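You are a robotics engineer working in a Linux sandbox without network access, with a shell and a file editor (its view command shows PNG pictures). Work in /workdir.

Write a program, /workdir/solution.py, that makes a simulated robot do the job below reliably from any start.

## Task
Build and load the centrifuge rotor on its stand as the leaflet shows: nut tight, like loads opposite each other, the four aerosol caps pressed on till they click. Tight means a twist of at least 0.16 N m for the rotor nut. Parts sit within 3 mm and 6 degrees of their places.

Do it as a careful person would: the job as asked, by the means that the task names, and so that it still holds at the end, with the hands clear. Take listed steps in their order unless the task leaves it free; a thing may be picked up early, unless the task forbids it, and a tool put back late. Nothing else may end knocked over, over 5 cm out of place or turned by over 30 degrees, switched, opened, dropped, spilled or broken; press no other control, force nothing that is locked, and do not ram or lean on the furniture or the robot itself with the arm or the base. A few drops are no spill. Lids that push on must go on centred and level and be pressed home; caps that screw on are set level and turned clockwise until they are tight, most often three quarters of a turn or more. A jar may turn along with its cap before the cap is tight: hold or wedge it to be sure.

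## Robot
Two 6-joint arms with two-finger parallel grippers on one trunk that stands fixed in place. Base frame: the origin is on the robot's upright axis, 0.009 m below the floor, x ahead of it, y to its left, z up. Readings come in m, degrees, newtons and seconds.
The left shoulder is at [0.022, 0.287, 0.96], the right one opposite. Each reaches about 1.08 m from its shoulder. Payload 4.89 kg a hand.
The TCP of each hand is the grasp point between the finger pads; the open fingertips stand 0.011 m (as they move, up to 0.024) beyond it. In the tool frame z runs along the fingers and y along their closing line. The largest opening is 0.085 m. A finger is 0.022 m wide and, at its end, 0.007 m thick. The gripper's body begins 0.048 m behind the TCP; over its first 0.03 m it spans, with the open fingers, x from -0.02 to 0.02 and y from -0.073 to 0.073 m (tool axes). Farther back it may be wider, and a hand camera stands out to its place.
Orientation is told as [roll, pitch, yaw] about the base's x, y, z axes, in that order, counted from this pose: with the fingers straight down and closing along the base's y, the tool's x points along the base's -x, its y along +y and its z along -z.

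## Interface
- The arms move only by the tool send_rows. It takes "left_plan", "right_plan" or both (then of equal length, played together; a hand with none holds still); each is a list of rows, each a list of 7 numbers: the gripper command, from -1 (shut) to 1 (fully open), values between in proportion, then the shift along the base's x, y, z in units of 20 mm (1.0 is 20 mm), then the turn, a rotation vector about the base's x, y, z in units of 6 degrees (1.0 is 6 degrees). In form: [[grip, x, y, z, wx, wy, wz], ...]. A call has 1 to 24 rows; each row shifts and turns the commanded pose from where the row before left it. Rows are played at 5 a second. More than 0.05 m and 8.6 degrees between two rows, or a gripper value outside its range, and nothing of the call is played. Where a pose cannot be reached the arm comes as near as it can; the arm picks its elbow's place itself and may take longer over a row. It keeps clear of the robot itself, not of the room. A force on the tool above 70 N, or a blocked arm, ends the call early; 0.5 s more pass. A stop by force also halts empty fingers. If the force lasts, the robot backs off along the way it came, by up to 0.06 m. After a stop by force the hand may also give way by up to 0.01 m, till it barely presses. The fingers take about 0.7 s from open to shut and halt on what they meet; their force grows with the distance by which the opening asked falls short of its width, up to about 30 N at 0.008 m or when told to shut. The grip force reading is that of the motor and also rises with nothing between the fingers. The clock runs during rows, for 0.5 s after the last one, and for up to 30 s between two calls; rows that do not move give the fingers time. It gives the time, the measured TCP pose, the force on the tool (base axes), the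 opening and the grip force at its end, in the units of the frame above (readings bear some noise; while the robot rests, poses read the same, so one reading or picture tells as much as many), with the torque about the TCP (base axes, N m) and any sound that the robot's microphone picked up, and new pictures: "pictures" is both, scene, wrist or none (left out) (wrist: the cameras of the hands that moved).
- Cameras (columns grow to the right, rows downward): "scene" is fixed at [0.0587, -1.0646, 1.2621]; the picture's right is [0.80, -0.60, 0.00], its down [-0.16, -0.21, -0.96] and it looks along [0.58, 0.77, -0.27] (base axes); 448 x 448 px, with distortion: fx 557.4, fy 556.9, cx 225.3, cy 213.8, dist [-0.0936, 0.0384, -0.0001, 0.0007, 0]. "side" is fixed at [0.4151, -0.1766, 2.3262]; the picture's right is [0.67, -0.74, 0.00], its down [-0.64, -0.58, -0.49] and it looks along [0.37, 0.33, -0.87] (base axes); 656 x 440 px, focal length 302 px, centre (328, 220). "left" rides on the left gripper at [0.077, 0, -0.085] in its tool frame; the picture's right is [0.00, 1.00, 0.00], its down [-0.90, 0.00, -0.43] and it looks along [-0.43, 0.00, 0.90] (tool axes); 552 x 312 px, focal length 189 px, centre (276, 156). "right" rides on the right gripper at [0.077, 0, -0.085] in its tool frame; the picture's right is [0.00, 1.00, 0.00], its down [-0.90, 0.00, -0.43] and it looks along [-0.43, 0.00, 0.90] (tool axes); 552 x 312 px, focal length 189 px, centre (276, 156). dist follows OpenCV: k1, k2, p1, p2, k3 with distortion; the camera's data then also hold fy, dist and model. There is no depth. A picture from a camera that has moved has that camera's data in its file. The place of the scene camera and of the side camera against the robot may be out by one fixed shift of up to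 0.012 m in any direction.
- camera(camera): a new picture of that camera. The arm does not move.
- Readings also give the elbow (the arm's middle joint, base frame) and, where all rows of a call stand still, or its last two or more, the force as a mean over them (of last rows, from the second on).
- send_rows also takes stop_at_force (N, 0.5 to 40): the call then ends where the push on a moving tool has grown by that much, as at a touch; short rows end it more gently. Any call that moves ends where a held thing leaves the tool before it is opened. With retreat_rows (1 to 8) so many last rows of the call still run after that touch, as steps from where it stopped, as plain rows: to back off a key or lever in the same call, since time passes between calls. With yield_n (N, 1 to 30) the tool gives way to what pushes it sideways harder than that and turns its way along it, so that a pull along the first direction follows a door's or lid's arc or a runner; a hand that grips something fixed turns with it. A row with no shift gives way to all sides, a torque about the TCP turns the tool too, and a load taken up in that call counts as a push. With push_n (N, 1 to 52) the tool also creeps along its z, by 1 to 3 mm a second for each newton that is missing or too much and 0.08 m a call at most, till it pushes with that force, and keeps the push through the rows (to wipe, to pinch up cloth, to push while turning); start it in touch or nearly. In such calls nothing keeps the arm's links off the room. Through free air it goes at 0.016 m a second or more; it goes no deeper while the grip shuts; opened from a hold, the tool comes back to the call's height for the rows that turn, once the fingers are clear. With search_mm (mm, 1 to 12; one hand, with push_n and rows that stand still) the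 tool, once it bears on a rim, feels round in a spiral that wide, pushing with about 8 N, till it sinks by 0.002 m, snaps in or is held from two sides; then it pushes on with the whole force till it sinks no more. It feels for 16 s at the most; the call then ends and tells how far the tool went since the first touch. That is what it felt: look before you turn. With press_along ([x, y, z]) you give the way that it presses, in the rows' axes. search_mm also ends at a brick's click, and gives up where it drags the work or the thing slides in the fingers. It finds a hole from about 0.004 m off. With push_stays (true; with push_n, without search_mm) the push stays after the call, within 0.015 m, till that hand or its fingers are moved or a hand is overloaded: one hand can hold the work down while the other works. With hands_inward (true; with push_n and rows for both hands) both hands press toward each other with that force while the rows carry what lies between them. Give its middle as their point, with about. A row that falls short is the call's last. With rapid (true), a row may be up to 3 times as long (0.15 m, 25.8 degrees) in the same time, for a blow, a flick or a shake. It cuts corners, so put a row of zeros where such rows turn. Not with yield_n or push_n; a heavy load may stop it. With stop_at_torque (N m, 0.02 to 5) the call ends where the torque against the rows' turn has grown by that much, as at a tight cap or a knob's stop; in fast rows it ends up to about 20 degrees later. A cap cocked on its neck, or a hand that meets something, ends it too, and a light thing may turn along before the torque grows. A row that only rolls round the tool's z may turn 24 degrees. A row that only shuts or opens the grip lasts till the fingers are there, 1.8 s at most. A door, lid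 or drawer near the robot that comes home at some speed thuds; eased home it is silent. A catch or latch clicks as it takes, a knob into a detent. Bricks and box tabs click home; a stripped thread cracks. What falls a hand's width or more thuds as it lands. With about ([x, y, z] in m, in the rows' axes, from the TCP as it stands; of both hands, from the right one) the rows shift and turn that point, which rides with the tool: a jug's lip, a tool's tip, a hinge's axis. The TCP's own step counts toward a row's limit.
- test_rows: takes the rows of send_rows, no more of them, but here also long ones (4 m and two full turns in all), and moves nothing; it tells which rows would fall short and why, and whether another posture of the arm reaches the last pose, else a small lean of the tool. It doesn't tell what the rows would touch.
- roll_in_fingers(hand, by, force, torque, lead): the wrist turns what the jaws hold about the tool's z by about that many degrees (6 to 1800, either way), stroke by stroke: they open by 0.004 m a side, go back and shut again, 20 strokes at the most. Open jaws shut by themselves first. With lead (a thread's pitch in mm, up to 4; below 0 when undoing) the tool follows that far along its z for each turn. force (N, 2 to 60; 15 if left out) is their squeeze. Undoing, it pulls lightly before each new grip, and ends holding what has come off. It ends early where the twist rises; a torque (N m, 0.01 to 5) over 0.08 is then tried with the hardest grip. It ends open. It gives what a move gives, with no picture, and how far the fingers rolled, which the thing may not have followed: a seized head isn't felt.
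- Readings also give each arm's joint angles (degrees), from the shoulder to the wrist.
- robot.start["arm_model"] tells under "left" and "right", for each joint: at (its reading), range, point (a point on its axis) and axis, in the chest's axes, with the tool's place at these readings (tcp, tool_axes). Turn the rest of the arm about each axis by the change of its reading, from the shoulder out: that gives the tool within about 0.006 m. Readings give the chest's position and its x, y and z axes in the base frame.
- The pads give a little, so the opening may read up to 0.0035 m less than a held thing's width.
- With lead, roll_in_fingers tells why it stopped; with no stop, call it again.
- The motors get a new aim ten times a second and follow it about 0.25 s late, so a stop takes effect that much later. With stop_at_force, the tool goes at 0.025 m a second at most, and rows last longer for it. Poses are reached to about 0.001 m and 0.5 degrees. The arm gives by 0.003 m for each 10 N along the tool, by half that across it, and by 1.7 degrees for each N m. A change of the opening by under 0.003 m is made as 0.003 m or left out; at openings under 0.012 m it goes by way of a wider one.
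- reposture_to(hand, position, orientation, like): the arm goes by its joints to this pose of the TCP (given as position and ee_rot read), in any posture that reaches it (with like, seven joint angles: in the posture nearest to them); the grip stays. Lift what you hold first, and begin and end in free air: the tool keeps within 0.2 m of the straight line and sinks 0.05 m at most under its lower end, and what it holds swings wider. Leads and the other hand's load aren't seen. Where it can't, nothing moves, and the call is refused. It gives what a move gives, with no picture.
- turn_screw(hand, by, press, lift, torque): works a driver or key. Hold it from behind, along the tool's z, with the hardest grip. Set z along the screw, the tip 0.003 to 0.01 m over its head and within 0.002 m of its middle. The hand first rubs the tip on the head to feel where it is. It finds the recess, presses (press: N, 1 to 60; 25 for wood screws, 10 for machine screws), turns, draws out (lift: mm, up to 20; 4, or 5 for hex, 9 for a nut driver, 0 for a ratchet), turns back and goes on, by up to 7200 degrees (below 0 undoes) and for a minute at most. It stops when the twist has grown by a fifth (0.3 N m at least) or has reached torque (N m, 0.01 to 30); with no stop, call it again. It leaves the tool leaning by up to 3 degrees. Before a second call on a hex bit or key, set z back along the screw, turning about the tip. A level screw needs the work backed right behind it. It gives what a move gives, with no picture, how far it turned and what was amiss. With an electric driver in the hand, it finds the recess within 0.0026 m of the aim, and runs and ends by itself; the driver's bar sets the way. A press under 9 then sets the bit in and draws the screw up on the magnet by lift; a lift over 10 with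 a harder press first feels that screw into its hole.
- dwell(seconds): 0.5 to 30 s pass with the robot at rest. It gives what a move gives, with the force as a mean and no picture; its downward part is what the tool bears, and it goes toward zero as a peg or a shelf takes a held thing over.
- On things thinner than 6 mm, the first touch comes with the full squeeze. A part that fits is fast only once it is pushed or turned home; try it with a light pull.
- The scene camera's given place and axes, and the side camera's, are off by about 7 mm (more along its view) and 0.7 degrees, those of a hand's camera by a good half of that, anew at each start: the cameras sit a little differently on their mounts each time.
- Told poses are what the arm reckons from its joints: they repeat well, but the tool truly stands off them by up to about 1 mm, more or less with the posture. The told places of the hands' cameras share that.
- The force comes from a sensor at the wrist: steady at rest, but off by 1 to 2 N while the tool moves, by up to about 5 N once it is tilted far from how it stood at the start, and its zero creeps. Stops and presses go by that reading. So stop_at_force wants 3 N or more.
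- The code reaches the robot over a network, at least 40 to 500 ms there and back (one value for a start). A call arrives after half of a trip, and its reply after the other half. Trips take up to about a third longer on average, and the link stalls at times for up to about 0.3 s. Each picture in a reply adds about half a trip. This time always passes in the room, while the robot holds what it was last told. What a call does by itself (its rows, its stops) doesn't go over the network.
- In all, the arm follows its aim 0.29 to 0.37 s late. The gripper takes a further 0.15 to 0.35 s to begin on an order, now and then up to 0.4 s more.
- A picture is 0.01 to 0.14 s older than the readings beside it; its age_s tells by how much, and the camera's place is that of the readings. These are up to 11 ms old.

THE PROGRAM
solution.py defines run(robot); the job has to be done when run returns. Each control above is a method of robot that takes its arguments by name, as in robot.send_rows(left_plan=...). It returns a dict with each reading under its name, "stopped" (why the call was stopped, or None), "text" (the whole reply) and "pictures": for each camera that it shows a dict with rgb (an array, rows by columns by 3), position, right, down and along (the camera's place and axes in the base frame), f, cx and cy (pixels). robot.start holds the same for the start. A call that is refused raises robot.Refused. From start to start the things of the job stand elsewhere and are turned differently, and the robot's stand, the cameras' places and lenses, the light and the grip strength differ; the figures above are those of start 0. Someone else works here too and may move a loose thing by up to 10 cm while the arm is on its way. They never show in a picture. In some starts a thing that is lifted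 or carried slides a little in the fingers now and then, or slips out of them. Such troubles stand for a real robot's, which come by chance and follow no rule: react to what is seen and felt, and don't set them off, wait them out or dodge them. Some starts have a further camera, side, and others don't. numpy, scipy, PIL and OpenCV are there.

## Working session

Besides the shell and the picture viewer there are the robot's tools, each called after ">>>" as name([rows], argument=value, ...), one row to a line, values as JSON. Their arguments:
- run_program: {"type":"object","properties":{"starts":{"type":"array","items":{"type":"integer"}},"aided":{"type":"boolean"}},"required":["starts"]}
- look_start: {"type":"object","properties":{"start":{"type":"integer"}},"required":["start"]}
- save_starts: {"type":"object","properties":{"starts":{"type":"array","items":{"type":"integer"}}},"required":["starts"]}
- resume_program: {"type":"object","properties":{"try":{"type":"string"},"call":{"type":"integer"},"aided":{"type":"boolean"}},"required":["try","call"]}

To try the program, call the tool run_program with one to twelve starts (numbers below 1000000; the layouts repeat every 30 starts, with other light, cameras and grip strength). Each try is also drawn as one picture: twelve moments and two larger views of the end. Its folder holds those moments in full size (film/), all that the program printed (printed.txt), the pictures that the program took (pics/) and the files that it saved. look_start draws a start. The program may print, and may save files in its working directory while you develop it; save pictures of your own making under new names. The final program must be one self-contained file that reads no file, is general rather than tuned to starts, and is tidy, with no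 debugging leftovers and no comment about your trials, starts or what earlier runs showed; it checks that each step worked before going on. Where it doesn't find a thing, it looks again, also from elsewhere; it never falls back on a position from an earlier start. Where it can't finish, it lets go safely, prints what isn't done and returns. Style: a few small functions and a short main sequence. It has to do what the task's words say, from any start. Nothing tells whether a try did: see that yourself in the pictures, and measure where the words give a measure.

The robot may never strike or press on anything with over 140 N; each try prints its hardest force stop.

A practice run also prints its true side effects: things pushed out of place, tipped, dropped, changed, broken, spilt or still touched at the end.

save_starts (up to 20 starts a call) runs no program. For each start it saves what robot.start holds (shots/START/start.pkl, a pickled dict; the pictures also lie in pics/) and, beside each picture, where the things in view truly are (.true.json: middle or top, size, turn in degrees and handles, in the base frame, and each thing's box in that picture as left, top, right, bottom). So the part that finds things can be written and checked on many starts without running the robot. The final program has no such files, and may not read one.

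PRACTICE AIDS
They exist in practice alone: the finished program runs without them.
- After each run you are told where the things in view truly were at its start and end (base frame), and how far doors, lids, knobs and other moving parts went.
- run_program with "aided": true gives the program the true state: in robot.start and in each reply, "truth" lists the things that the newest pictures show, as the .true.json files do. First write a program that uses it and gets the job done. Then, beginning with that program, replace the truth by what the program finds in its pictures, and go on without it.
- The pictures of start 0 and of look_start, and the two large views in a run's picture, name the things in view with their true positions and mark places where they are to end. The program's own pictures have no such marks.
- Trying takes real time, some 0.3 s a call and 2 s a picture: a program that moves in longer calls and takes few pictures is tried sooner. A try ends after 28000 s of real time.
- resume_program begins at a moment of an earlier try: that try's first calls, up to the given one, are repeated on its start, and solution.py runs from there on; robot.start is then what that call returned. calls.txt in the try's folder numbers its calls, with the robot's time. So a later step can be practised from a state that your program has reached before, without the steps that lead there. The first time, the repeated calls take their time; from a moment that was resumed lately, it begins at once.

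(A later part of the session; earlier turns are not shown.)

>>> run_program(starts=[145,146,147,148,149,150,151,152,153,154,155,156])

```text
start 145: the program ran to its end; ended at 965 s after 424 calls; force stops 0; side effects: none; picture: runs/029_start145/film.png
truly, at the start (base frame, m): rotor stand middle [0.834, -0.002, 0.795], turned -91.0 degrees; rotor cross middle [0.873, -0.268, 0.763], turned -25.0 degrees; rotor bucket middle [0.97, 0.152, 0.777], turned -104.0 degrees; yellow tube adapter middle [0.979, -0.033, 0.781], turned -5.0 degrees; short yellow sample tube middle [0.714, -0.2, 0.786], turned -91.0 degrees; short yellow sample tube middle [0.713, -0.238, 0.786], turned -91.0 degrees; rotor bucket middle [0.928, 0.238, 0.777], turned -90.0 degrees; red tube adapter middle [0.876, 0.157, 0.781], turned -153.0 degrees; long red sample tube middle [0.712, -0.276, 0.798], turned -91.0 degrees; rotor bucket middle [1.011, 0.338, 0.777], turned 29.0 degrees; yellow tube adapter middle [0.903, 0.3, 0.781], turned 83.0 degrees; short yellow sample tube middle [0.712, -0.314, 0.786], turned -91.0 degrees; short yellow sample tube middle [0.711, -0.352, 0.786], turned -91.0 degrees; rotor bucket middle [0.822, 0.341, 0.777], turned -5.0 degrees; red tube adapter middle [0.689, 0.208, 0.781], turned -94.0 degrees; long red sample tube middle [0.711, -0.39, 0.798], turned -91.0 degrees
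truly, at the end (base frame, m): rotor stand middle [0.834, -0.002, 0.795], turned -91.0 degrees; rotor cross middle [0.833, -0.002, 0.812], turned -1.0 degrees; rotor bucket middle [0.831, -0.073, 0.79], turned -91.0 degrees; yellow tube adapter middle [0.831, -0.074, 0.8], turned 89.0 degrees; short yellow sample tube middle [0.846, 0.069, 0.831], turned -45.0 degrees; short yellow sample tube middle [0.823, 0.07, 0.831], turned -95.0 degrees; rotor bucket middle [0.835, 0.07, 0.79], turned -91.0 degrees; red tube adapter middle [0.905, -0.003, 0.8], turned 180.0 degrees; long red sample tube middle [0.907, -0.003, 0.826], turned -79.0 degrees; rotor bucket middle [0.761, 0.001, 0.79], turned -1.0 degrees; yellow tube adapter middle [0.835, 0.07, 0.8], turned 89.0 degrees; short yellow sample tube middle [0.842, -0.075, 0.831], turned -16.0 degrees; short yellow sample tube middle [0.819, -0.074, 0.831], turned -15.0 degrees; rotor bucket middle [0.904, -0.003, 0.791], turned -1.0 degrees; red tube adapter middle [0.762, 0.001, 0.8], turned 179.0 degrees; long red sample tube middle [0.763, 0.001, 0.826], turned -73.0 degrees
Done.

start 146: the program ran to its end; ended at 1156 s after 465 calls; force stops 0; side effects: none; picture: runs/029_start146/film.png
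truly, at the start (base frame, m): rotor stand middle [0.822, 0.069, 0.788], turned -76.0 degrees; rotor cross middle [0.885, -0.206, 0.756], turned -84.0 degrees; rotor bucket middle [0.798, 0.246, 0.77], turned -88.0 degrees; yellow tube adapter middle [0.891, 0.243, 0.775], turned -179.0 degrees; short yellow sample tube middle [0.685, -0.109, 0.779], turned -85.0 degrees; short yellow sample tube middle [0.688, -0.147, 0.779], turned -85.0 degrees; rotor bucket middle [0.86, 0.369, 0.77], turned -95.0 degrees; red tube adapter middle [0.907, 0.449, 0.775], turned 5.0 degrees; long red sample tube middle [0.691, -0.185, 0.792], turned -85.0 degrees; rotor bucket middle [0.591, 0.452, 0.77], turned -156.0 degrees; yellow tube adapter middle [0.707, 0.245, 0.775], turned 119.0 degrees; short yellow sample tube middle [0.694, -0.223, 0.779], turned -85.0 degrees; short yellow sample tube middle [0.697, -0.261, 0.779], turned -85.0 degrees; rotor bucket middle [0.777, 0.458, 0.77], turned -86.0 degrees; red tube adapter middle [0.952, 0.36, 0.775], turned 177.0 degrees; long red sample tube middle [0.7, -0.299, 0.792], turned -85.0 degrees
truly, at the end (base frame, m): rotor stand middle [0.822, 0.068, 0.788], turned -76.0 degrees; rotor cross middle [0.822, 0.068, 0.806], turned -76.0 degrees; rotor bucket middle [0.84, -0.002, 0.784], turned -76.0 degrees; yellow tube adapter middle [0.803, 0.137, 0.794], turned 104.0 degrees; short yellow sample tube middle [0.85, 0.003, 0.825], turned -39.0 degrees; short yellow sample tube middle [0.828, -0.003, 0.825], turned -88.0 degrees; rotor bucket middle [0.751, 0.051, 0.784], turned -166.0 degrees; red tube adapter middle [0.891, 0.087, 0.794], turned 14.0 degrees; long red sample tube middle [0.89, 0.086, 0.82], turned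 -41.0 degrees; rotor bucket middle [0.892, 0.087, 0.784], turned -166.0 degrees; yellow tube adapter middle [0.84, -0.001, 0.794], turned 104.0 degrees; short yellow sample tube middle [0.813, 0.141, 0.825], turned -43.0 degrees; short yellow sample tube middle [0.791, 0.135, 0.825], turned -12.0 degrees; rotor bucket middle [0.803, 0.137, 0.784], turned -76.0 degrees; red tube adapter middle [0.752, 0.051, 0.794], turned -166.0 degrees; long red sample tube middle [0.753, 0.052, 0.82], turned -57.0 degrees
Done.

start 147: the program ran to its end; ended at 1079 s after 469 calls; force stops 0; side effects: none; picture: runs/029_start147/film.png
truly, at the start (base frame, m): rotor stand middle [0.848, -0.012, 0.8], turned -86.0 degrees; rotor cross middle [0.914, -0.302, 0.768], turned 131.0 degrees; rotor bucket middle [0.987, 0.228, 0.782], turned -166.0 degrees; yellow tube adapter middle [0.99, 0.076, 0.786], turned -78.0 degrees; short yellow sample tube middle [0.727, -0.216, 0.791], turned -86.0 degrees; short yellow sample tube middle [0.729, -0.254, 0.791], turned -86.0 degrees; rotor bucket middle [0.895, 0.185, 0.782], turned -101.0 degrees; red tube adapter middle [0.793, 0.197, 0.786], turned -39.0 degrees; long red sample tube middle [0.732, -0.292, 0.803], turned -86.0 degrees; rotor bucket middle [0.792, 0.287, 0.782], turned -9.0 degrees; yellow tube adapter middle [0.719, 0.174, 0.786], turned 175.0 degrees; short yellow sample tube middle [0.734, -0.33, 0.791], turned -86.0 degrees; short yellow sample tube middle [0.737, -0.368, 0.791], turned -86.0 degrees; rotor bucket middle [1.062, 0.375, 0.782], turned -71.0 degrees; red tube adapter middle [0.677, 0.296, 0.786], turned 115.0 degrees; long red sample tube middle [0.74, -0.406, 0.803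], turned -86.0 degrees
truly, at the end (base frame, m): rotor stand middle [0.848, -0.012, 0.8], turned -86.0 degrees; rotor cross middle [0.848, -0.013, 0.817], turned -176.0 degrees; rotor bucket middle [0.853, -0.085, 0.795], turned 95.0 degrees; yellow tube adapter middle [0.853, -0.084, 0.805], turned -85.0 degrees; short yellow sample tube middle [0.855, 0.059, 0.836], turned -40.0 degrees; short yellow sample tube middle [0.832, 0.057, 0.836], turned -83.0 degrees; rotor bucket middle [0.843, 0.06, 0.795], turned -86.0 degrees; red tube adapter middle [0.919, -0.008, 0.805], turned 4.0 degrees; long red sample tube middle [0.919, -0.008, 0.831], turned -68.0 degrees; rotor bucket middle [0.92, -0.008, 0.795], turned 4.0 degrees; yellow tube adapter middle [0.843, 0.059, 0.805], turned 94.0 degrees; short yellow sample tube middle [0.863, -0.082, 0.836], turned -7.0 degrees; short yellow sample tube middle [0.841, -0.085, 0.836], turned -5.0 degrees; rotor bucket middle [0.776, -0.019, 0.795], turned -176.0 degrees; red tube adapter middle [0.776, -0.018, 0.805], turned 4.0 degrees; long red sample tube middle [0.777, -0.018, 0.831], turned -54.0 degrees
Done.

start 148: the program ran to its end; ended at 1127 s after 538 calls; force stops 0; side effects: none; picture: runs/029_start148/film.png
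truly, at the start (base frame, m): rotor stand middle [0.828, -0.032, 0.802], turned -90.0 degrees; rotor cross middle [0.871, -0.292, 0.77], turned -138.0 degrees; rotor bucket middle [0.645, -0.008, 0.784], turned 162.0 degrees; yellow tube adapter middle [0.992, 0.088, 0.788], turned 5.0 degrees; short yellow sample tube middle [0.696, -0.196, 0.793], turned -89.0 degrees; short yellow sample tube middle [0.696, -0.234, 0.793], turned -89.0 degrees; rotor bucket middle [0.892, 0.214, 0.784], turned -91.0 degrees; red tube adapter middle [0.88, 0.124, 0.788], turned 120.0 degrees; long red sample tube middle [0.696, -0.272, 0.805], turned -89.0 degrees; rotor bucket middle [0.661, 0.287, 0.784], turned 165.0 degrees; yellow tube adapter middle [0.979, 0.313, 0.788], turned 30.0 degrees; short yellow sample tube middle [0.697, -0.31, 0.793], turned -89.0 degrees; short yellow sample tube middle [0.697, -0.348, 0.793], turned -89.0 degrees; rotor bucket middle [0.935, 0.402, 0.784], turned 28.0 degrees; red tube adapter middle [0.76, 0.264, 0.788], turned -71.0 degrees; long red sample tube middle [0.698, -0.386, 0.805], turned -89.0 degrees
truly, at the end (base frame, m): rotor stand middle [0.828, -0.031, 0.802], turned -90.0 degrees; rotor cross middle [0.828, -0.031, 0.819], turned 179.0 degrees; rotor bucket middle [0.9, -0.032, 0.797], turned 179.0 degrees; yellow tube adapter middle [0.826, -0.104, 0.807], turned -91.0 degrees; short yellow sample tube middle [0.841, 0.039, 0.838], turned -46.0 degrees; short yellow sample tube middle [0.814, -0.104, 0.838], turned -180.0 degrees; rotor bucket middle [0.831, 0.04, 0.797], turned -91.0 degrees; red tube adapter middle [0.899, -0.032, 0.807], turned 178.0 degrees; long red sample tube middle [0.758, -0.028, 0.833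], turned -77.0 degrees; rotor bucket middle [0.826, -0.104, 0.797], turned 89.0 degrees; yellow tube adapter middle [0.83, 0.04, 0.807], turned 89.0 degrees; short yellow sample tube middle [0.837, -0.104, 0.838], turned -136.0 degrees; short yellow sample tube middle [0.818, 0.039, 0.838], turned -29.0 degrees; rotor bucket middle [0.756, -0.029, 0.797], turned -2.0 degrees; red tube adapter middle [0.756, -0.028, 0.807], turned -2.0 degrees; long red sample tube middle [0.899, -0.032, 0.833], turned -77.0 degrees
Done.

start 149: the program ran to its end; ended at 1208 s after 515 calls; force stops 0; side effects: none; picture: runs/029_start149/film.png
truly, at the start (base frame, m): rotor stand middle [0.856, 0.018, 0.803], turned -87.0 degrees; rotor cross middle [0.874, -0.293, 0.771], turned -69.0 degrees; rotor bucket middle [1.027, 0.019, 0.785], turned -176.0 degrees; yellow tube adapter middle [0.705, -0.024, 0.789], turned -104.0 degrees; short yellow sample tube middle [0.717, -0.175, 0.794], turned -89.0 degrees; short yellow sample tube middle [0.717, -0.213, 0.794], turned -89.0 degrees; rotor bucket middle [0.936, 0.177, 0.785], turned -82.0 degrees; red tube adapter middle [0.676, 0.047, 0.789], turned -152.0 degrees; long red sample tube middle [0.718, -0.251, 0.806], turned -89.0 degrees; rotor bucket middle [0.814, 0.341, 0.785], turned 179.0 degrees; yellow tube adapter middle [0.946, 0.332, 0.789], turned -38.0 degrees; short yellow sample tube middle [0.719, -0.289, 0.794], turned -89.0 degrees; short yellow sample tube middle [0.719, -0.327, 0.794], turned -89.0 degrees; rotor bucket middle [1.007, 0.408, 0.785], turned 110.0 degrees; red tube adapter middle [0.694, 0.125, 0.789], turned -26.0 degrees; long red sample tube middle [0.72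, -0.365, 0.806], turned -89.0 degrees
truly, at the end (base frame, m): rotor stand middle [0.856, 0.018, 0.803], turned -87.0 degrees; rotor cross middle [0.856, 0.018, 0.82], turned -85.0 degrees; rotor bucket middle [0.849, 0.089, 0.798], turned 95.0 degrees; yellow tube adapter middle [0.862, -0.054, 0.808], turned -85.0 degrees; short yellow sample tube middle [0.85, -0.054, 0.839], turned -101.0 degrees; short yellow sample tube middle [0.873, -0.052, 0.839], turned -129.0 degrees; rotor bucket middle [0.862, -0.055, 0.798], turned -85.0 degrees; red tube adapter middle [0.927, 0.024, 0.808], turned -175.0 degrees; long red sample tube middle [0.928, 0.023, 0.834], turned -70.0 degrees; rotor bucket middle [0.928, 0.023, 0.798], turned -175.0 degrees; yellow tube adapter middle [0.85, 0.089, 0.808], turned -86.0 degrees; short yellow sample tube middle [0.861, 0.089, 0.839], turned 7.0 degrees; short yellow sample tube middle [0.838, 0.087, 0.839], turned -23.0 degrees; rotor bucket middle [0.784, 0.012, 0.798], turned 5.0 degrees; red tube adapter middle [0.785, 0.012, 0.808], turned 5.0 degrees; long red sample tube middle [0.786, 0.012, 0.834], turned -68.0 degrees
Done.

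start 150: the program ran to its end; ended at 1150 s after 444 calls; force stops 0; side effects: none; picture: runs/029_start150/film.png
truly, at the start (base frame, m): rotor stand middle [0.849, -0.04, 0.797], turned -86.0 degrees; rotor cross middle [0.89, -0.305, 0.765], turned -100.0 degrees; rotor bucket middle [0.933, 0.159, 0.779], turned -90.0 degrees; yellow tube adapter middle [0.996, -0.015, 0.784], turned 29.0 degrees; short yellow sample tube middle [0.727, -0.243, 0.788], turned -86.0 degrees; short yellow sample tube middle [0.73, -0.281, 0.788], turned -86.0 degrees; rotor bucket middle [0.849, 0.154, 0.779], turned -155.0 degrees; red tube adapter middle [0.66, 0.097, 0.784], turned 141.0 degrees; long red sample tube middle [0.732, -0.319, 0.801], turned -86.0 degrees; rotor bucket middle [0.624, 0.341, 0.779], turned -109.0 degrees; yellow tube adapter middle [0.973, 0.318, 0.784], turned 17.0 degrees; short yellow sample tube middle [0.734, -0.357, 0.788], turned -86.0 degrees; short yellow sample tube middle [0.737, -0.395, 0.788], turned -86.0 degrees; rotor bucket middle [0.895, 0.316, 0.779], turned -173.0 degrees; red tube adapter middle [0.775, 0.131, 0.784], turned -140.0 degrees; long red sample tube middle [0.739, -0.433, 0.801], turned -86.0 degrees
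truly, at the end (base frame, m): rotor stand middle [0.849, -0.04, 0.797], turned -86.0 degrees; rotor cross middle [0.849, -0.04, 0.815], turned -86.0 degrees; rotor bucket middle [0.844, 0.033, 0.793], turned -86.0 degrees; yellow tube adapter middle [0.853, -0.112, 0.802], turned 94.0 degrees; short yellow sample tube middle [0.842, -0.114, 0.834], turned -81.0 degrees; short yellow sample tube middle [0.864, -0.112, 0.834], turned -9.0 degrees; rotor bucket middle [0.854, -0.111, 0.793], turned -86.0 degrees; red tube adapter middle [0.777, -0.046, 0.802], turned -176.0 degrees; long red sample tube middle [0.922, -0.033, 0.828], turned -70.0 degrees; rotor bucket middle [0.921, -0.034, 0.793], turned -176.0 degrees; yellow tube adapter middle [0.843, 0.033, 0.802], turned -86.0 degrees; short yellow sample tube middle [0.855, 0.032, 0.834], turned -6.0 degrees; short yellow sample tube middle [0.832, 0.03, 0.834], turned -22.0 degrees; rotor bucket middle [0.776, -0.046, 0.793], turned -176.0 degrees; red tube adapter middle [0.921, -0.034, 0.802], turned -176.0 degrees; long red sample tube middle [0.778, -0.046, 0.828], turned -58.0 degrees
Done.

start 151: the program ran to its end; ended at 1054 s after 501 calls; force stops 0; side effects: none; picture: runs/029_start151/film.png
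truly, at the start (base frame, m): rotor stand middle [0.889, -0.026, 0.796], turned -89.0 degrees; rotor cross middle [0.912, -0.339, 0.764], turned -161.0 degrees; rotor bucket middle [0.923, 0.153, 0.778], turned -105.0 degrees; yellow tube adapter middle [0.694, 0.111, 0.783], turned 54.0 degrees; short yellow sample tube middle [0.758, -0.224, 0.787], turned -89.0 degrees; short yellow sample tube middle [0.759, -0.262, 0.787], turned -89.0 degrees; rotor bucket middle [0.975, 0.26, 0.778], turned -153.0 degrees; red tube adapter middle [0.736, -0.1, 0.783], turned 30.0 degrees; long red sample tube middle [0.76, -0.3, 0.8], turned -89.0 degrees; rotor bucket middle [0.675, 0.316, 0.778], turned 169.0 degrees; yellow tube adapter middle [0.898, 0.231, 0.783], turned -103.0 degrees; short yellow sample tube middle [0.76, -0.338, 0.787], turned -89.0 degrees; short yellow sample tube middle [0.761, -0.376, 0.787], turned -89.0 degrees; rotor bucket middle [0.853, 0.349, 0.778], turned -145.0 degrees; red tube adapter middle [1.03, 0.171, 0.783], turned -128.0 degrees; long red sample tube middle [0.762, -0.414, 0.8], turned -89.0 degrees
truly, at the end (base frame, m): rotor stand middle [0.889, -0.026, 0.796], turned -89.0 degrees; rotor cross middle [0.889, -0.027, 0.814], turned -178.0 degrees; rotor bucket middle [0.892, -0.098, 0.792], turned -88.0 degrees; yellow tube adapter middle [0.888, 0.045, 0.801], turned 92.0 degrees; short yellow sample tube middle [0.899, 0.043, 0.833], turned -43.0 degrees; short yellow sample tube middle [0.877, 0.043, 0.833], turned -88.0 degrees; rotor bucket middle [0.817, -0.028, 0.792], turned -178.0 degrees; red tube adapter middle [0.961, -0.025, 0.801], turned 2.0 degrees; long red sample tube middle [0.961, -0.025, 0.827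], turned -71.0 degrees; rotor bucket middle [0.961, -0.024, 0.792], turned -178.0 degrees; yellow tube adapter middle [0.892, -0.098, 0.801], turned -87.0 degrees; short yellow sample tube middle [0.903, -0.099, 0.833], turned -12.0 degrees; short yellow sample tube middle [0.88, -0.1, 0.833], turned -12.0 degrees; rotor bucket middle [0.888, 0.045, 0.792], turned -88.0 degrees; red tube adapter middle [0.818, -0.028, 0.801], turned -178.0 degrees; long red sample tube middle [0.819, -0.028, 0.827], turned -58.0 degrees
Done.

start 152: the program ran to its end; ended at 1224 s after 537 calls; force stops 0; side effects: none; picture: runs/029_start152/film.png
truly, at the start (base frame, m): rotor stand middle [0.879, 0.032, 0.795], turned -87.0 degrees; rotor cross middle [0.915, -0.226, 0.763], turned -125.0 degrees; rotor bucket middle [0.843, 0.279, 0.777], turned -25.0 degrees; yellow tube adapter middle [0.659, 0.318, 0.781], turned -132.0 degrees; short yellow sample tube middle [0.733, -0.154, 0.786], turned -88.0 degrees; short yellow sample tube middle [0.735, -0.192, 0.786], turned -88.0 degrees; rotor bucket middle [0.746, 0.215, 0.777], turned 128.0 degrees; red tube adapter middle [0.831, 0.191, 0.781], turned 34.0 degrees; long red sample tube middle [0.736, -0.23, 0.798], turned -88.0 degrees; rotor bucket middle [0.656, 0.431, 0.777], turned 68.0 degrees; yellow tube adapter middle [0.983, 0.364, 0.781], turned 77.0 degrees; short yellow sample tube middle [0.737, -0.268, 0.786], turned -88.0 degrees; short yellow sample tube middle [0.738, -0.306, 0.786], turned -88.0 degrees; rotor bucket middle [0.946, 0.438, 0.777], turned -105.0 degrees; red tube adapter middle [0.842, 0.424, 0.781], turned -89.0 degrees; long red sample tube middle [0.739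, -0.344, 0.798], turned -88.0 degrees
truly, at the end (base frame, m): rotor stand middle [0.879, 0.032, 0.795], turned -87.0 degrees; rotor cross middle [0.88, 0.031, 0.813], turned -87.0 degrees; rotor bucket middle [0.875, 0.103, 0.791], turned -87.0 degrees; yellow tube adapter middle [0.883, -0.04, 0.8], turned -87.0 degrees; short yellow sample tube middle [0.872, -0.04, 0.832], turned -97.0 degrees; short yellow sample tube middle [0.895, -0.038, 0.832], turned -130.0 degrees; rotor bucket middle [0.951, 0.034, 0.791], turned -177.0 degrees; red tube adapter middle [0.952, 0.034, 0.8], turned 3.0 degrees; long red sample tube middle [0.954, 0.034, 0.826], turned -55.0 degrees; rotor bucket middle [0.883, -0.041, 0.791], turned 93.0 degrees; yellow tube adapter middle [0.875, 0.103, 0.8], turned 93.0 degrees; short yellow sample tube middle [0.885, 0.106, 0.832], turned -41.0 degrees; short yellow sample tube middle [0.863, 0.104, 0.832], turned -25.0 degrees; rotor bucket middle [0.807, 0.027, 0.791], turned -177.0 degrees; red tube adapter middle [0.808, 0.027, 0.8], turned -177.0 degrees; long red sample tube middle [0.809, 0.028, 0.826], turned -71.0 degrees
Done.

start 153: the program ran to its end; ended at 1010 s after 488 calls; force stops 0; side effects: none; picture: runs/029_start153/film.png
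truly, at the start (base frame, m): rotor stand middle [0.883, 0.209, 0.802], turned -84.0 degrees; rotor cross middle [0.943, -0.044, 0.77], turned 112.0 degrees; rotor bucket middle [0.683, 0.273, 0.784], turned 55.0 degrees; yellow tube adapter middle [1.051, 0.136, 0.789], turned 179.0 degrees; short yellow sample tube middle [0.77, 0.0, 0.793], turned -84.0 degrees; short yellow sample tube middle [0.774, -0.038, 0.793], turned -84.0 degrees; rotor bucket middle [0.839, 0.547, 0.784], turned -10.0 degrees; red tube adapter middle [0.753, 0.511, 0.789], turned 72.0 degrees; long red sample tube middle [0.778, -0.075, 0.806], turned -84.0 degrees; rotor bucket middle [0.659, 0.563, 0.784], turned 20.0 degrees; yellow tube adapter middle [0.885, 0.384, 0.789], turned -21.0 degrees; short yellow sample tube middle [0.782, -0.113, 0.793], turned -84.0 degrees; short yellow sample tube middle [0.786, -0.151, 0.793], turned -84.0 degrees; rotor bucket middle [1.105, 0.569, 0.784], turned -37.0 degrees; red tube adapter middle [0.78, 0.383, 0.789], turned -30.0 degrees; long red sample tube middle [0.79, -0.189, 0.806], turned -84.0 degrees
truly, at the end (base frame, m): rotor stand middle [0.883, 0.209, 0.802], turned -84.0 degrees; rotor cross middle [0.883, 0.208, 0.82], turned 97.0 degrees; rotor bucket middle [0.892, 0.137, 0.798], turned 97.0 degrees; yellow tube adapter middle [0.92, 0.519, 0.789], turned -150.0 degrees; short yellow sample tube middle [0.77, 0.0, 0.793], turned -84.0 degrees; short yellow sample tube middle [0.774, -0.038, 0.793], turned -84.0 degrees; rotor bucket middle [0.902, -0.125, 0.767], turned 153.0 degrees; red tube adapter middle [0.753, 0.511, 0.789], turned 72.0 degrees; long red sample tube middle [0.778, -0.075, 0.806], turned -84.0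 degrees; rotor bucket middle [0.955, 0.217, 0.798], turned 7.0 degrees; yellow tube adapter middle [0.885, 0.384, 0.789], turned -21.0 degrees; short yellow sample tube middle [0.782, -0.113, 0.793], turned -84.0 degrees; short yellow sample tube middle [0.786, -0.151, 0.793], turned -84.0 degrees; rotor bucket middle [1.094, -0.14, 0.767], turned 15.0 degrees; red tube adapter middle [0.78, 0.383, 0.789], turned -30.0 degrees; long red sample tube middle [0.79, -0.189, 0.806], turned -84.0 degrees
Gave up: the part slipped out of the fingers. Not done: bucket, bucket, bucket, yellow adapter, yellow adapter, red adapter, red adapter, red tube, yellow tube, yellow tube, yellow tube, yellow tube, red tube, cap, cap, cap, cap, levelling

start 154: the program ran to its end; ended at 1003 s after 494 calls; force stops 0; side effects: none; picture: runs/029_start154/film.png
truly, at the start (base frame, m): rotor stand middle [0.911, -0.073, 0.79], turned -1.0 degrees; rotor cross middle [0.887, -0.359, 0.758], turned -99.0 degrees; rotor bucket middle [0.856, 0.154, 0.772], turned -50.0 degrees; yellow tube adapter middle [0.752, 0.33, 0.777], turned -20.0 degrees; short yellow sample tube middle [0.738, -0.236, 0.781], turned -87.0 degrees; short yellow sample tube middle [0.741, -0.274, 0.781], turned -87.0 degrees; rotor bucket middle [0.971, 0.228, 0.772], turned -37.0 degrees; red tube adapter middle [0.752, -0.093, 0.777], turned 170.0 degrees; long red sample tube middle [0.743, -0.312, 0.794], turned -87.0 degrees; rotor bucket middle [1.068, 0.197, 0.772], turned -67.0 degrees; yellow tube adapter middle [0.677, 0.04, 0.777], turned 32.0 degrees; short yellow sample tube middle [0.745, -0.35, 0.781], turned -87.0 degrees; short yellow sample tube middle [0.748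, -0.387, 0.781], turned -87.0 degrees; rotor bucket middle [0.85, 0.316, 0.772], turned 78.0 degrees; red tube adapter middle [0.777, 0.091, 0.777], turned -25.0 degrees; long red sample tube middle [0.75, -0.425, 0.794], turned -87.0 degrees
truly, at the end (base frame, m): rotor stand middle [0.913, -0.073, 0.79], turned -1.0 degrees; rotor cross middle [0.913, -0.073, 0.808], turned -91.0 degrees; rotor bucket middle [0.913, -0.001, 0.786], turned -91.0 degrees; yellow tube adapter middle [0.913, -0.145, 0.796], turned -91.0 degrees; short yellow sample tube middle [0.901, -0.143, 0.827], turned -86.0 degrees; short yellow sample tube middle [0.924, -0.144, 0.827], turned -133.0 degrees; rotor bucket middle [0.912, -0.145, 0.786], turned -91.0 degrees; red tube adapter middle [0.984, -0.075, 0.796], turned 179.0 degrees; long red sample tube middle [0.983, -0.075, 0.822], turned -75.0 degrees; rotor bucket middle [0.84, -0.073, 0.786], turned 179.0 degrees; yellow tube adapter middle [0.912, -0.001, 0.796], turned 90.0 degrees; short yellow sample tube middle [0.924, -0.002, 0.827], turned 1.0 degrees; short yellow sample tube middle [0.901, -0.002, 0.827], turned -28.0 degrees; rotor bucket middle [0.984, -0.075, 0.786], turned -1.0 degrees; red tube adapter middle [0.84, -0.073, 0.796], turned -1.0 degrees; long red sample tube middle [0.842, -0.073, 0.822], turned -55.0 degrees
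Done.

start 155: the program ran to its end; ended at 990 s after 470 calls; force stops 0; side effects: none; picture: runs/029_start155/film.png
truly, at the start (base frame, m): rotor stand middle [0.834, 0.049, 0.797], turned -86.0 degrees; rotor cross middle [0.897, -0.235, 0.765], turned 86.0 degrees; rotor bucket middle [0.734, 0.268, 0.779], turned 56.0 degrees; yellow tube adapter middle [0.661, 0.085, 0.784], turned -105.0 degrees; short yellow sample tube middle [0.677, -0.106, 0.788], turned -92.0 degrees; short yellow sample tube middle [0.676, -0.144, 0.788], turned -92.0 degrees; rotor bucket middle [0.963, 0.243, 0.779], turned -98.0 degrees; red tube adapter middle [0.957, 0.388, 0.784], turned 54.0 degrees; long red sample tube middle [0.674, -0.182, 0.801], turned -92.0 degrees; rotor bucket middle [0.639, 0.389, 0.779], turned 177.0 degrees; yellow tube adapter middle [0.887, 0.377, 0.784], turned 116.0 degrees; short yellow sample tube middle [0.673, -0.219, 0.788], turned -92.0 degrees; short yellow sample tube middle [0.671, -0.257, 0.788], turned -92.0 degrees; rotor bucket middle [0.965, 0.492, 0.779], turned -104.0 degrees; red tube adapter middle [0.796, 0.459, 0.784], turned -111.0 degrees; long red sample tube middle [0.67, -0.295, 0.801], turned -92.0 degrees
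truly, at the end (base frame, m): rotor stand middle [0.833, 0.049, 0.797], turned -86.0 degrees; rotor cross middle [0.833, 0.049, 0.815], turned 94.0 degrees; rotor bucket middle [0.837, -0.024, 0.793], turned 94.0 degrees; yellow tube adapter middle [0.837, -0.023, 0.802], turned -87.0 degrees; short yellow sample tube middle [0.825, -0.022, 0.834], turned -102.0 degrees; short yellow sample tube middle [0.849, -0.021, 0.834], turned -134.0 degrees; rotor bucket middle [0.761, 0.045, 0.793], turned -177.0 degrees; red tube adapter middle [0.761, 0.044, 0.802], turned 4.0 degrees; long red sample tube middle [0.903, 0.053, 0.828], turned -53.0 degrees; rotor bucket middle [0.906, 0.054, 0.793], turned -176.0 degrees; yellow tube adapter middle [0.828, 0.122, 0.802], turned 94.0 degrees; short yellow sample tube middle [0.84, 0.121, 0.834], turned -45.0 degrees; short yellow sample tube middle [0.817, 0.121, 0.834], turned -11.0 degrees; rotor bucket middle [0.828, 0.122, 0.793], turned -86.0 degrees; red tube adapter middle [0.905, 0.053, 0.802], turned -176.0 degrees; long red sample tube middle [0.762, 0.044, 0.828], turned -68.0 degrees
Done.

start 156: the program ran to its end; ended at 1093 s after 513 calls; force stops 0; side effects: none; picture: runs/029_start156/film.png
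truly, at the start (base frame, m): rotor stand middle [0.956, 0.03, 0.8], turned 92.0 degrees; rotor cross middle [0.963, -0.239, 0.768], turned 94.0 degrees; rotor bucket middle [1.008, 0.201, 0.782], turned -98.0 degrees; yellow tube adapter middle [0.742, -0.026, 0.787], turned -31.0 degrees; short yellow sample tube middle [0.783, -0.143, 0.791], turned -83.0 degrees; short yellow sample tube middle [0.788, -0.181, 0.791], turned -83.0 degrees; rotor bucket middle [1.099, 0.43, 0.782], turned 11.0 degrees; red tube adapter middle [0.693, 0.327, 0.787], turned -114.0 degrees; long red sample tube middle [0.792, -0.219, 0.804], turned -83.0 degrees; rotor bucket middle [0.94, 0.304, 0.782], turned -33.0 degrees; yellow tube adapter middle [0.82, 0.459, 0.787], turned 74.0 degrees; short yellow sample tube middle [0.797, -0.256, 0.791], turned -83.0 degrees; short yellow sample tube middle [0.801, -0.294, 0.791], turned -83.0 degrees; rotor bucket middle [0.939, 0.423, 0.782], turned -110.0 degrees; red tube adapter middle [0.754, 0.136, 0.787], turned -178.0 degrees; long red sample tube middle [0.806, -0.332, 0.804], turned -83.0 degrees
truly, at the end (base frame, m): rotor stand middle [0.956, 0.03, 0.8], turned 92.0 degrees; rotor cross middle [0.956, 0.03, 0.818], turned 92.0 degrees; rotor bucket middle [0.958, -0.042, 0.796], turned -88.0 degrees; yellow tube adapter middle [0.958, -0.043, 0.806], turned -88.0 degrees; short yellow sample tube middle [0.946, -0.044, 0.837], turned -93.0 degrees; short yellow sample tube middle [0.969, -0.042, 0.837], turned -98.0 degrees; rotor bucket middle [0.884, 0.026, 0.796], turned 2.0 degrees; red tube adapter middle [1.028, 0.033, 0.806], turned 2.0 degrees; long red sample tube middle [1.03, 0.033, 0.832], turned -74.0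 degrees; rotor bucket middle [1.027, 0.032, 0.796], turned 2.0 degrees; yellow tube adapter middle [0.953, 0.102, 0.806], turned 92.0 degrees; short yellow sample tube middle [0.964, 0.102, 0.837], turned -36.0 degrees; short yellow sample tube middle [0.941, 0.101, 0.837], turned -36.0 degrees; rotor bucket middle [0.953, 0.102, 0.796], turned -87.0 degrees; red tube adapter middle [0.885, 0.027, 0.806], turned -178.0 degrees; long red sample tube middle [0.886, 0.026, 0.832], turned -64.0 degrees
Done.
```

```bash
cd /workdir/dev; cat mont.py; cat fv.py | head -30; sed -n '100,104p' ../runs/029_start153/calls.txt | cut -c1-200; grep -v "^$" ../runs/029_start153/calls.txt | grep -iE "stop|left the|thud" | cut -c1-160 | head -40
```

```text
# mont.py run t0 t1 [step]: montage of hand pictures between robot times
import sys,glob,os,cv2,numpy as np
d=min(glob.glob(f'/workdir/runs/{sys.argv[1].replace("_","_start")}*'),key=len)
ts=[float(l.split()[1]) for l in open(d+'/calls.txt') if 'camera' in l]
ps=[p for p in sorted(glob.glob(d+'/pics/*.png'),key=lambda p:int(os.path.basename(p).split('_')[0])) if not os.path.basename(p).startswith('000')]
sel=[(t,p) for t,p in zip(ts,ps) if float(sys.argv[2])<=t<=float(sys.argv[3])][::int(sys.argv[4]) if len(sys.argv)>4 else 1][:12]
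ims=[]
for t,p in sel:
    im=cv2.imread(p)[::-1,::-1].copy(); cv2.putText(im,f'{os.path.basename(p)[:-4]} {t:.0f}s',(5,25),0,.7,(0,255,0),2); ims.append(im)
while len(ims)%3: ims.append(0*ims[0])
cv2.imwrite('/tmp/a.png',np.vstack([np.hstack(ims[i:i+3]) for i in range(0,len(ims),3)]))
# views from a run of the final build, with the calibration of a dev run on the same start
from rp import *
import json,re
def nominal(R,b):
    c=next(c for c in range(1,60) if R[c][0]=='camera'); v=view_at(R,b,c); return inv(v.tool)@v.told
def fview(run,name,b,N,opening=WIDE):
    f=rundir(run)+'/pics/'+name; p=json.load(open(f+'.json')); p['rgb']=cv2.imread(f+'.png')[...,::-1].copy()
    a=b.arms['right' in name]; a.opening=opening
    v=View(a,p); a.told=v.tool=v.told@inv(N); return v
def ck(run,name,i=0):
    log=open(rundir(run)+'/log.txt').read()
    return [int(c) for c in re.findall(r'checkpoint call (\d+) '+name,log)][i]
def case(dev,i):
    b,seats=state(dev,ck(dev,'bucket',i)); R=replies(dev); return b,seats,nominal(R,b)
def case119():
    b,seats,N=case('026_119',3); p,=b.loose(BUCKET); b.forget(p)
    return b,N,[fview('025_119',f'{n}_left',b,N) for n in (239,241,243)]
def case115():
    b,seats,N=case('026_115',2); p=min(b.loose(BUCKET),key=lambda p:p.middle[1]); b.forget(p)
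    return b,N,[fview('025_115',f'{n}_left',b,N) for n in (193,195,197)]
if __name__=='__main__':
    b,N,views=case119(); print(b.last_seen[BUCKET])
    for rest in BUCKET.rests:
        print([(s[:2]*1000).round().astype(int).tolist() for s in colour_spots(views,BUCKET,rest,40,b.things)])
    s,p=match_at(views,BUCKET,turned_poses(BUCKET,BUCKET.rests[2],np.array([1.05,.43,0])),b.things)
    note(float(s),p.middle,credibility(views,p),b.has_room_for(p),cv2.pointPolygonTest(b.area,p.middle[:2],True),support(outlines(views,[p],b.things)),colour_share(views,BUCKET,p.T))
    b,N,views=case115(); take_stock(b,views,True); p=min(b.loose(BUCKET),key=lambda p:p.middle[1])
    for n in (216,219,229,232):
        v=fview('025_115',f'{n}_left',b,N,0.0463); s=check_place(b,p,v); note(n,float(s),float(support(outlines([v],[p],b.things))),colour_share([v],BUCKET,p.T),p.middle)
100 183.6 s camera
101 190.6 s send_rows
102 192.3 s send_rows
103 194.7 s send_rows
104 195.0 s camera
```

View /workdir/runs/029_start153/film.png

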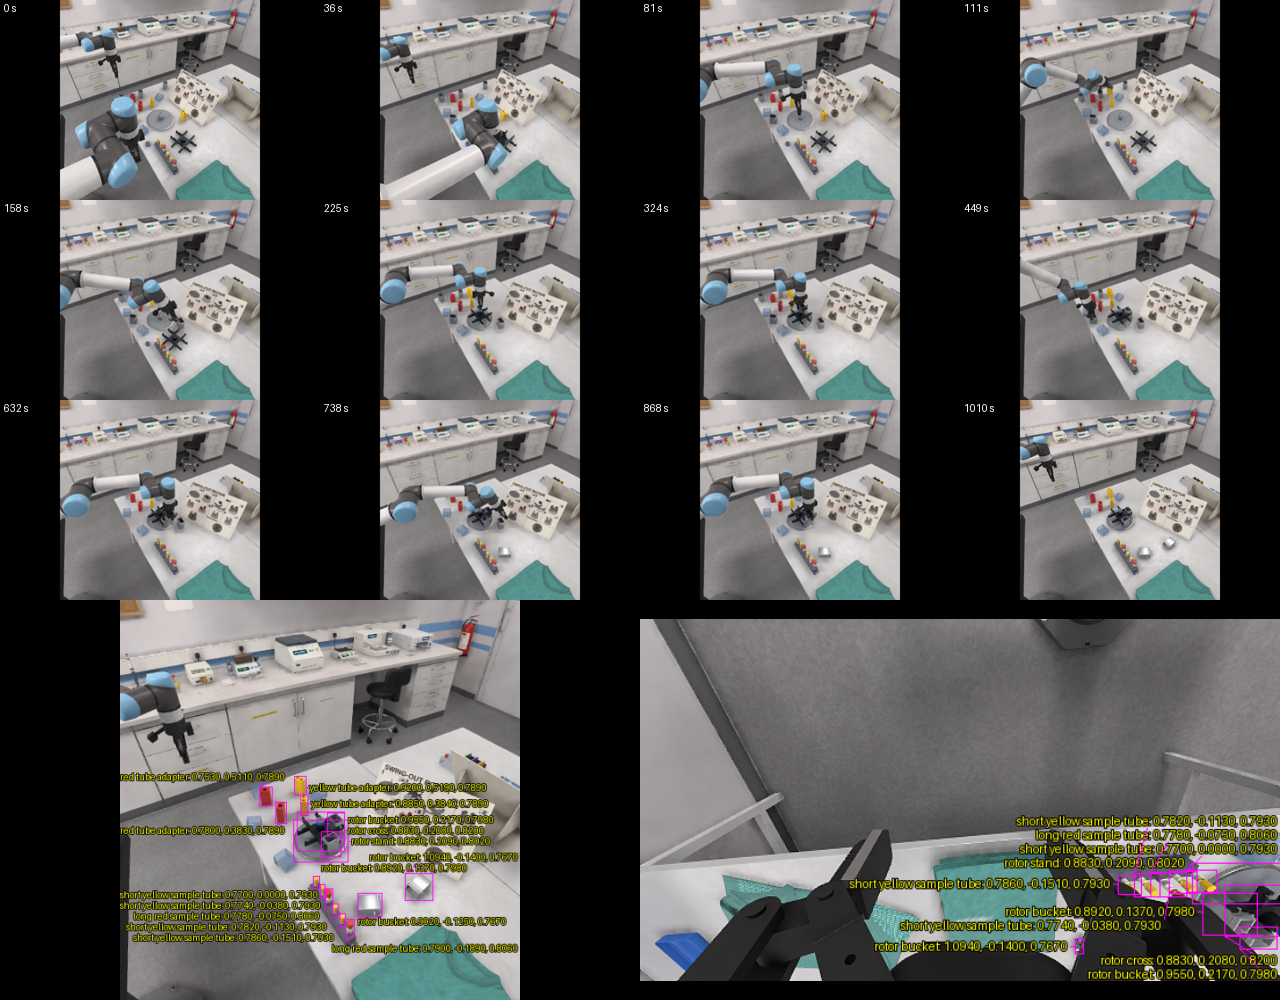

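```bash
cd /workdir/dev; awk '/camera/ && $2>300 && $2<640 {printf "%s:%d ", $1,$2}' ../runs/029_start153/calls.txt; python3 mont.py 029_153 345 460
```

```text
171:409 173:415 176:419 179:426 181:428 185:438 187:443 190:447 193:454 195:456 200:467 202:470 204:474 206:509 209:513 212:521 214:522 217:527 219:529 222:533 224:535 227:539 229:544 233:551 235:554 237:557 239:561 241:565 244:569 247:576 249:578 252:582 254:584 257:589 259:590 262:595 264:600 268:607 270:610 272:613 274:617 276:620 279:624 282:632 284:634 287:638 
```

View /tmp/a.png

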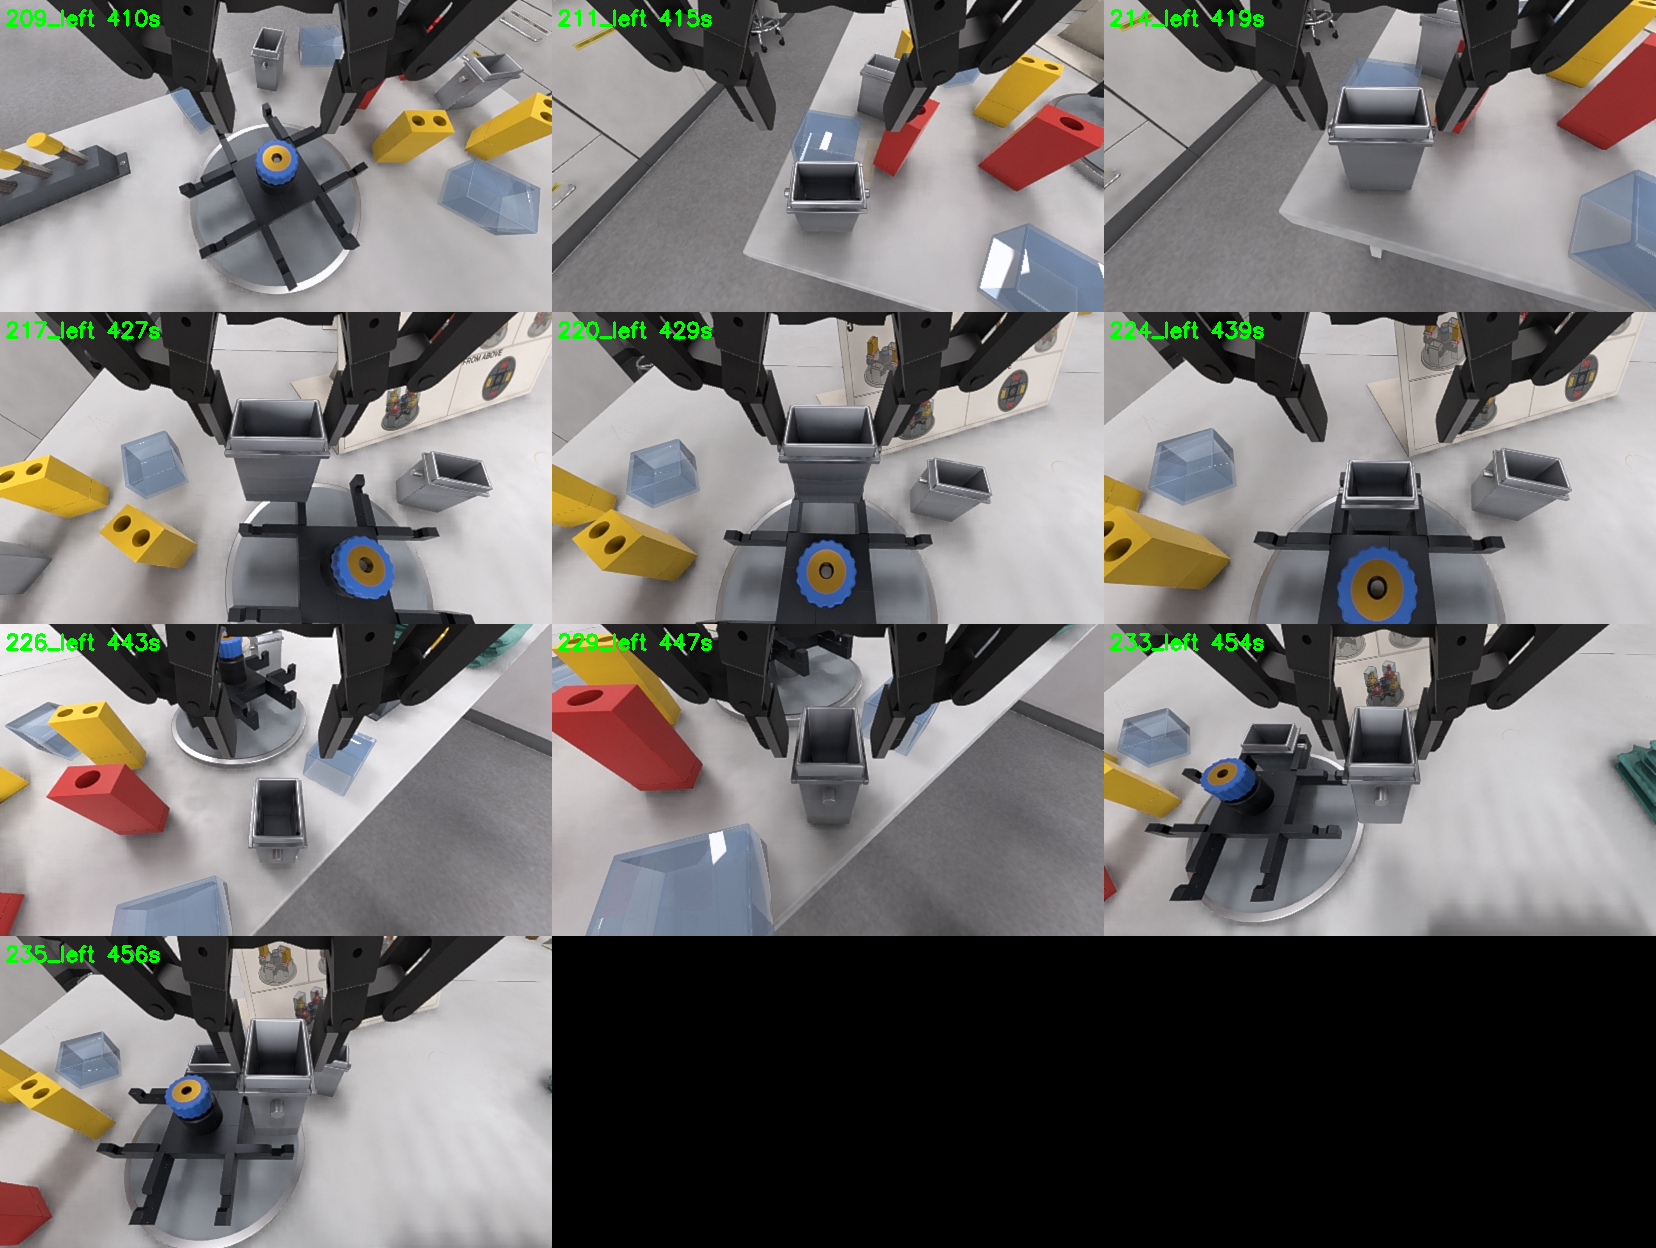

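```bash
cd /workdir/dev; sed -n '194,212p' ../runs/029_start153/calls.txt | tr '\n' ';'; python3 mont.py 029_153 460 560
```

```text
194 456.0 s send_rows;195 456.3 s camera;196 462.1 s send_rows;197 463.6 s send_rows;198 465.2 s send_rows;199 467.0 s send_rows;200 467.3 s camera;201 469.7 s send_rows;202 470.0 s camera;203 473.7 s send_rows;204 474.0 s camera;205 508.8 s send_rows;206 509.1 s camera;207 510.4 s send_rows;208 512.7 s send_rows;209 513.0 s camera;210 515.3 s send_rows;211 520.8 s send_rows;212 521.1 s camera;
```

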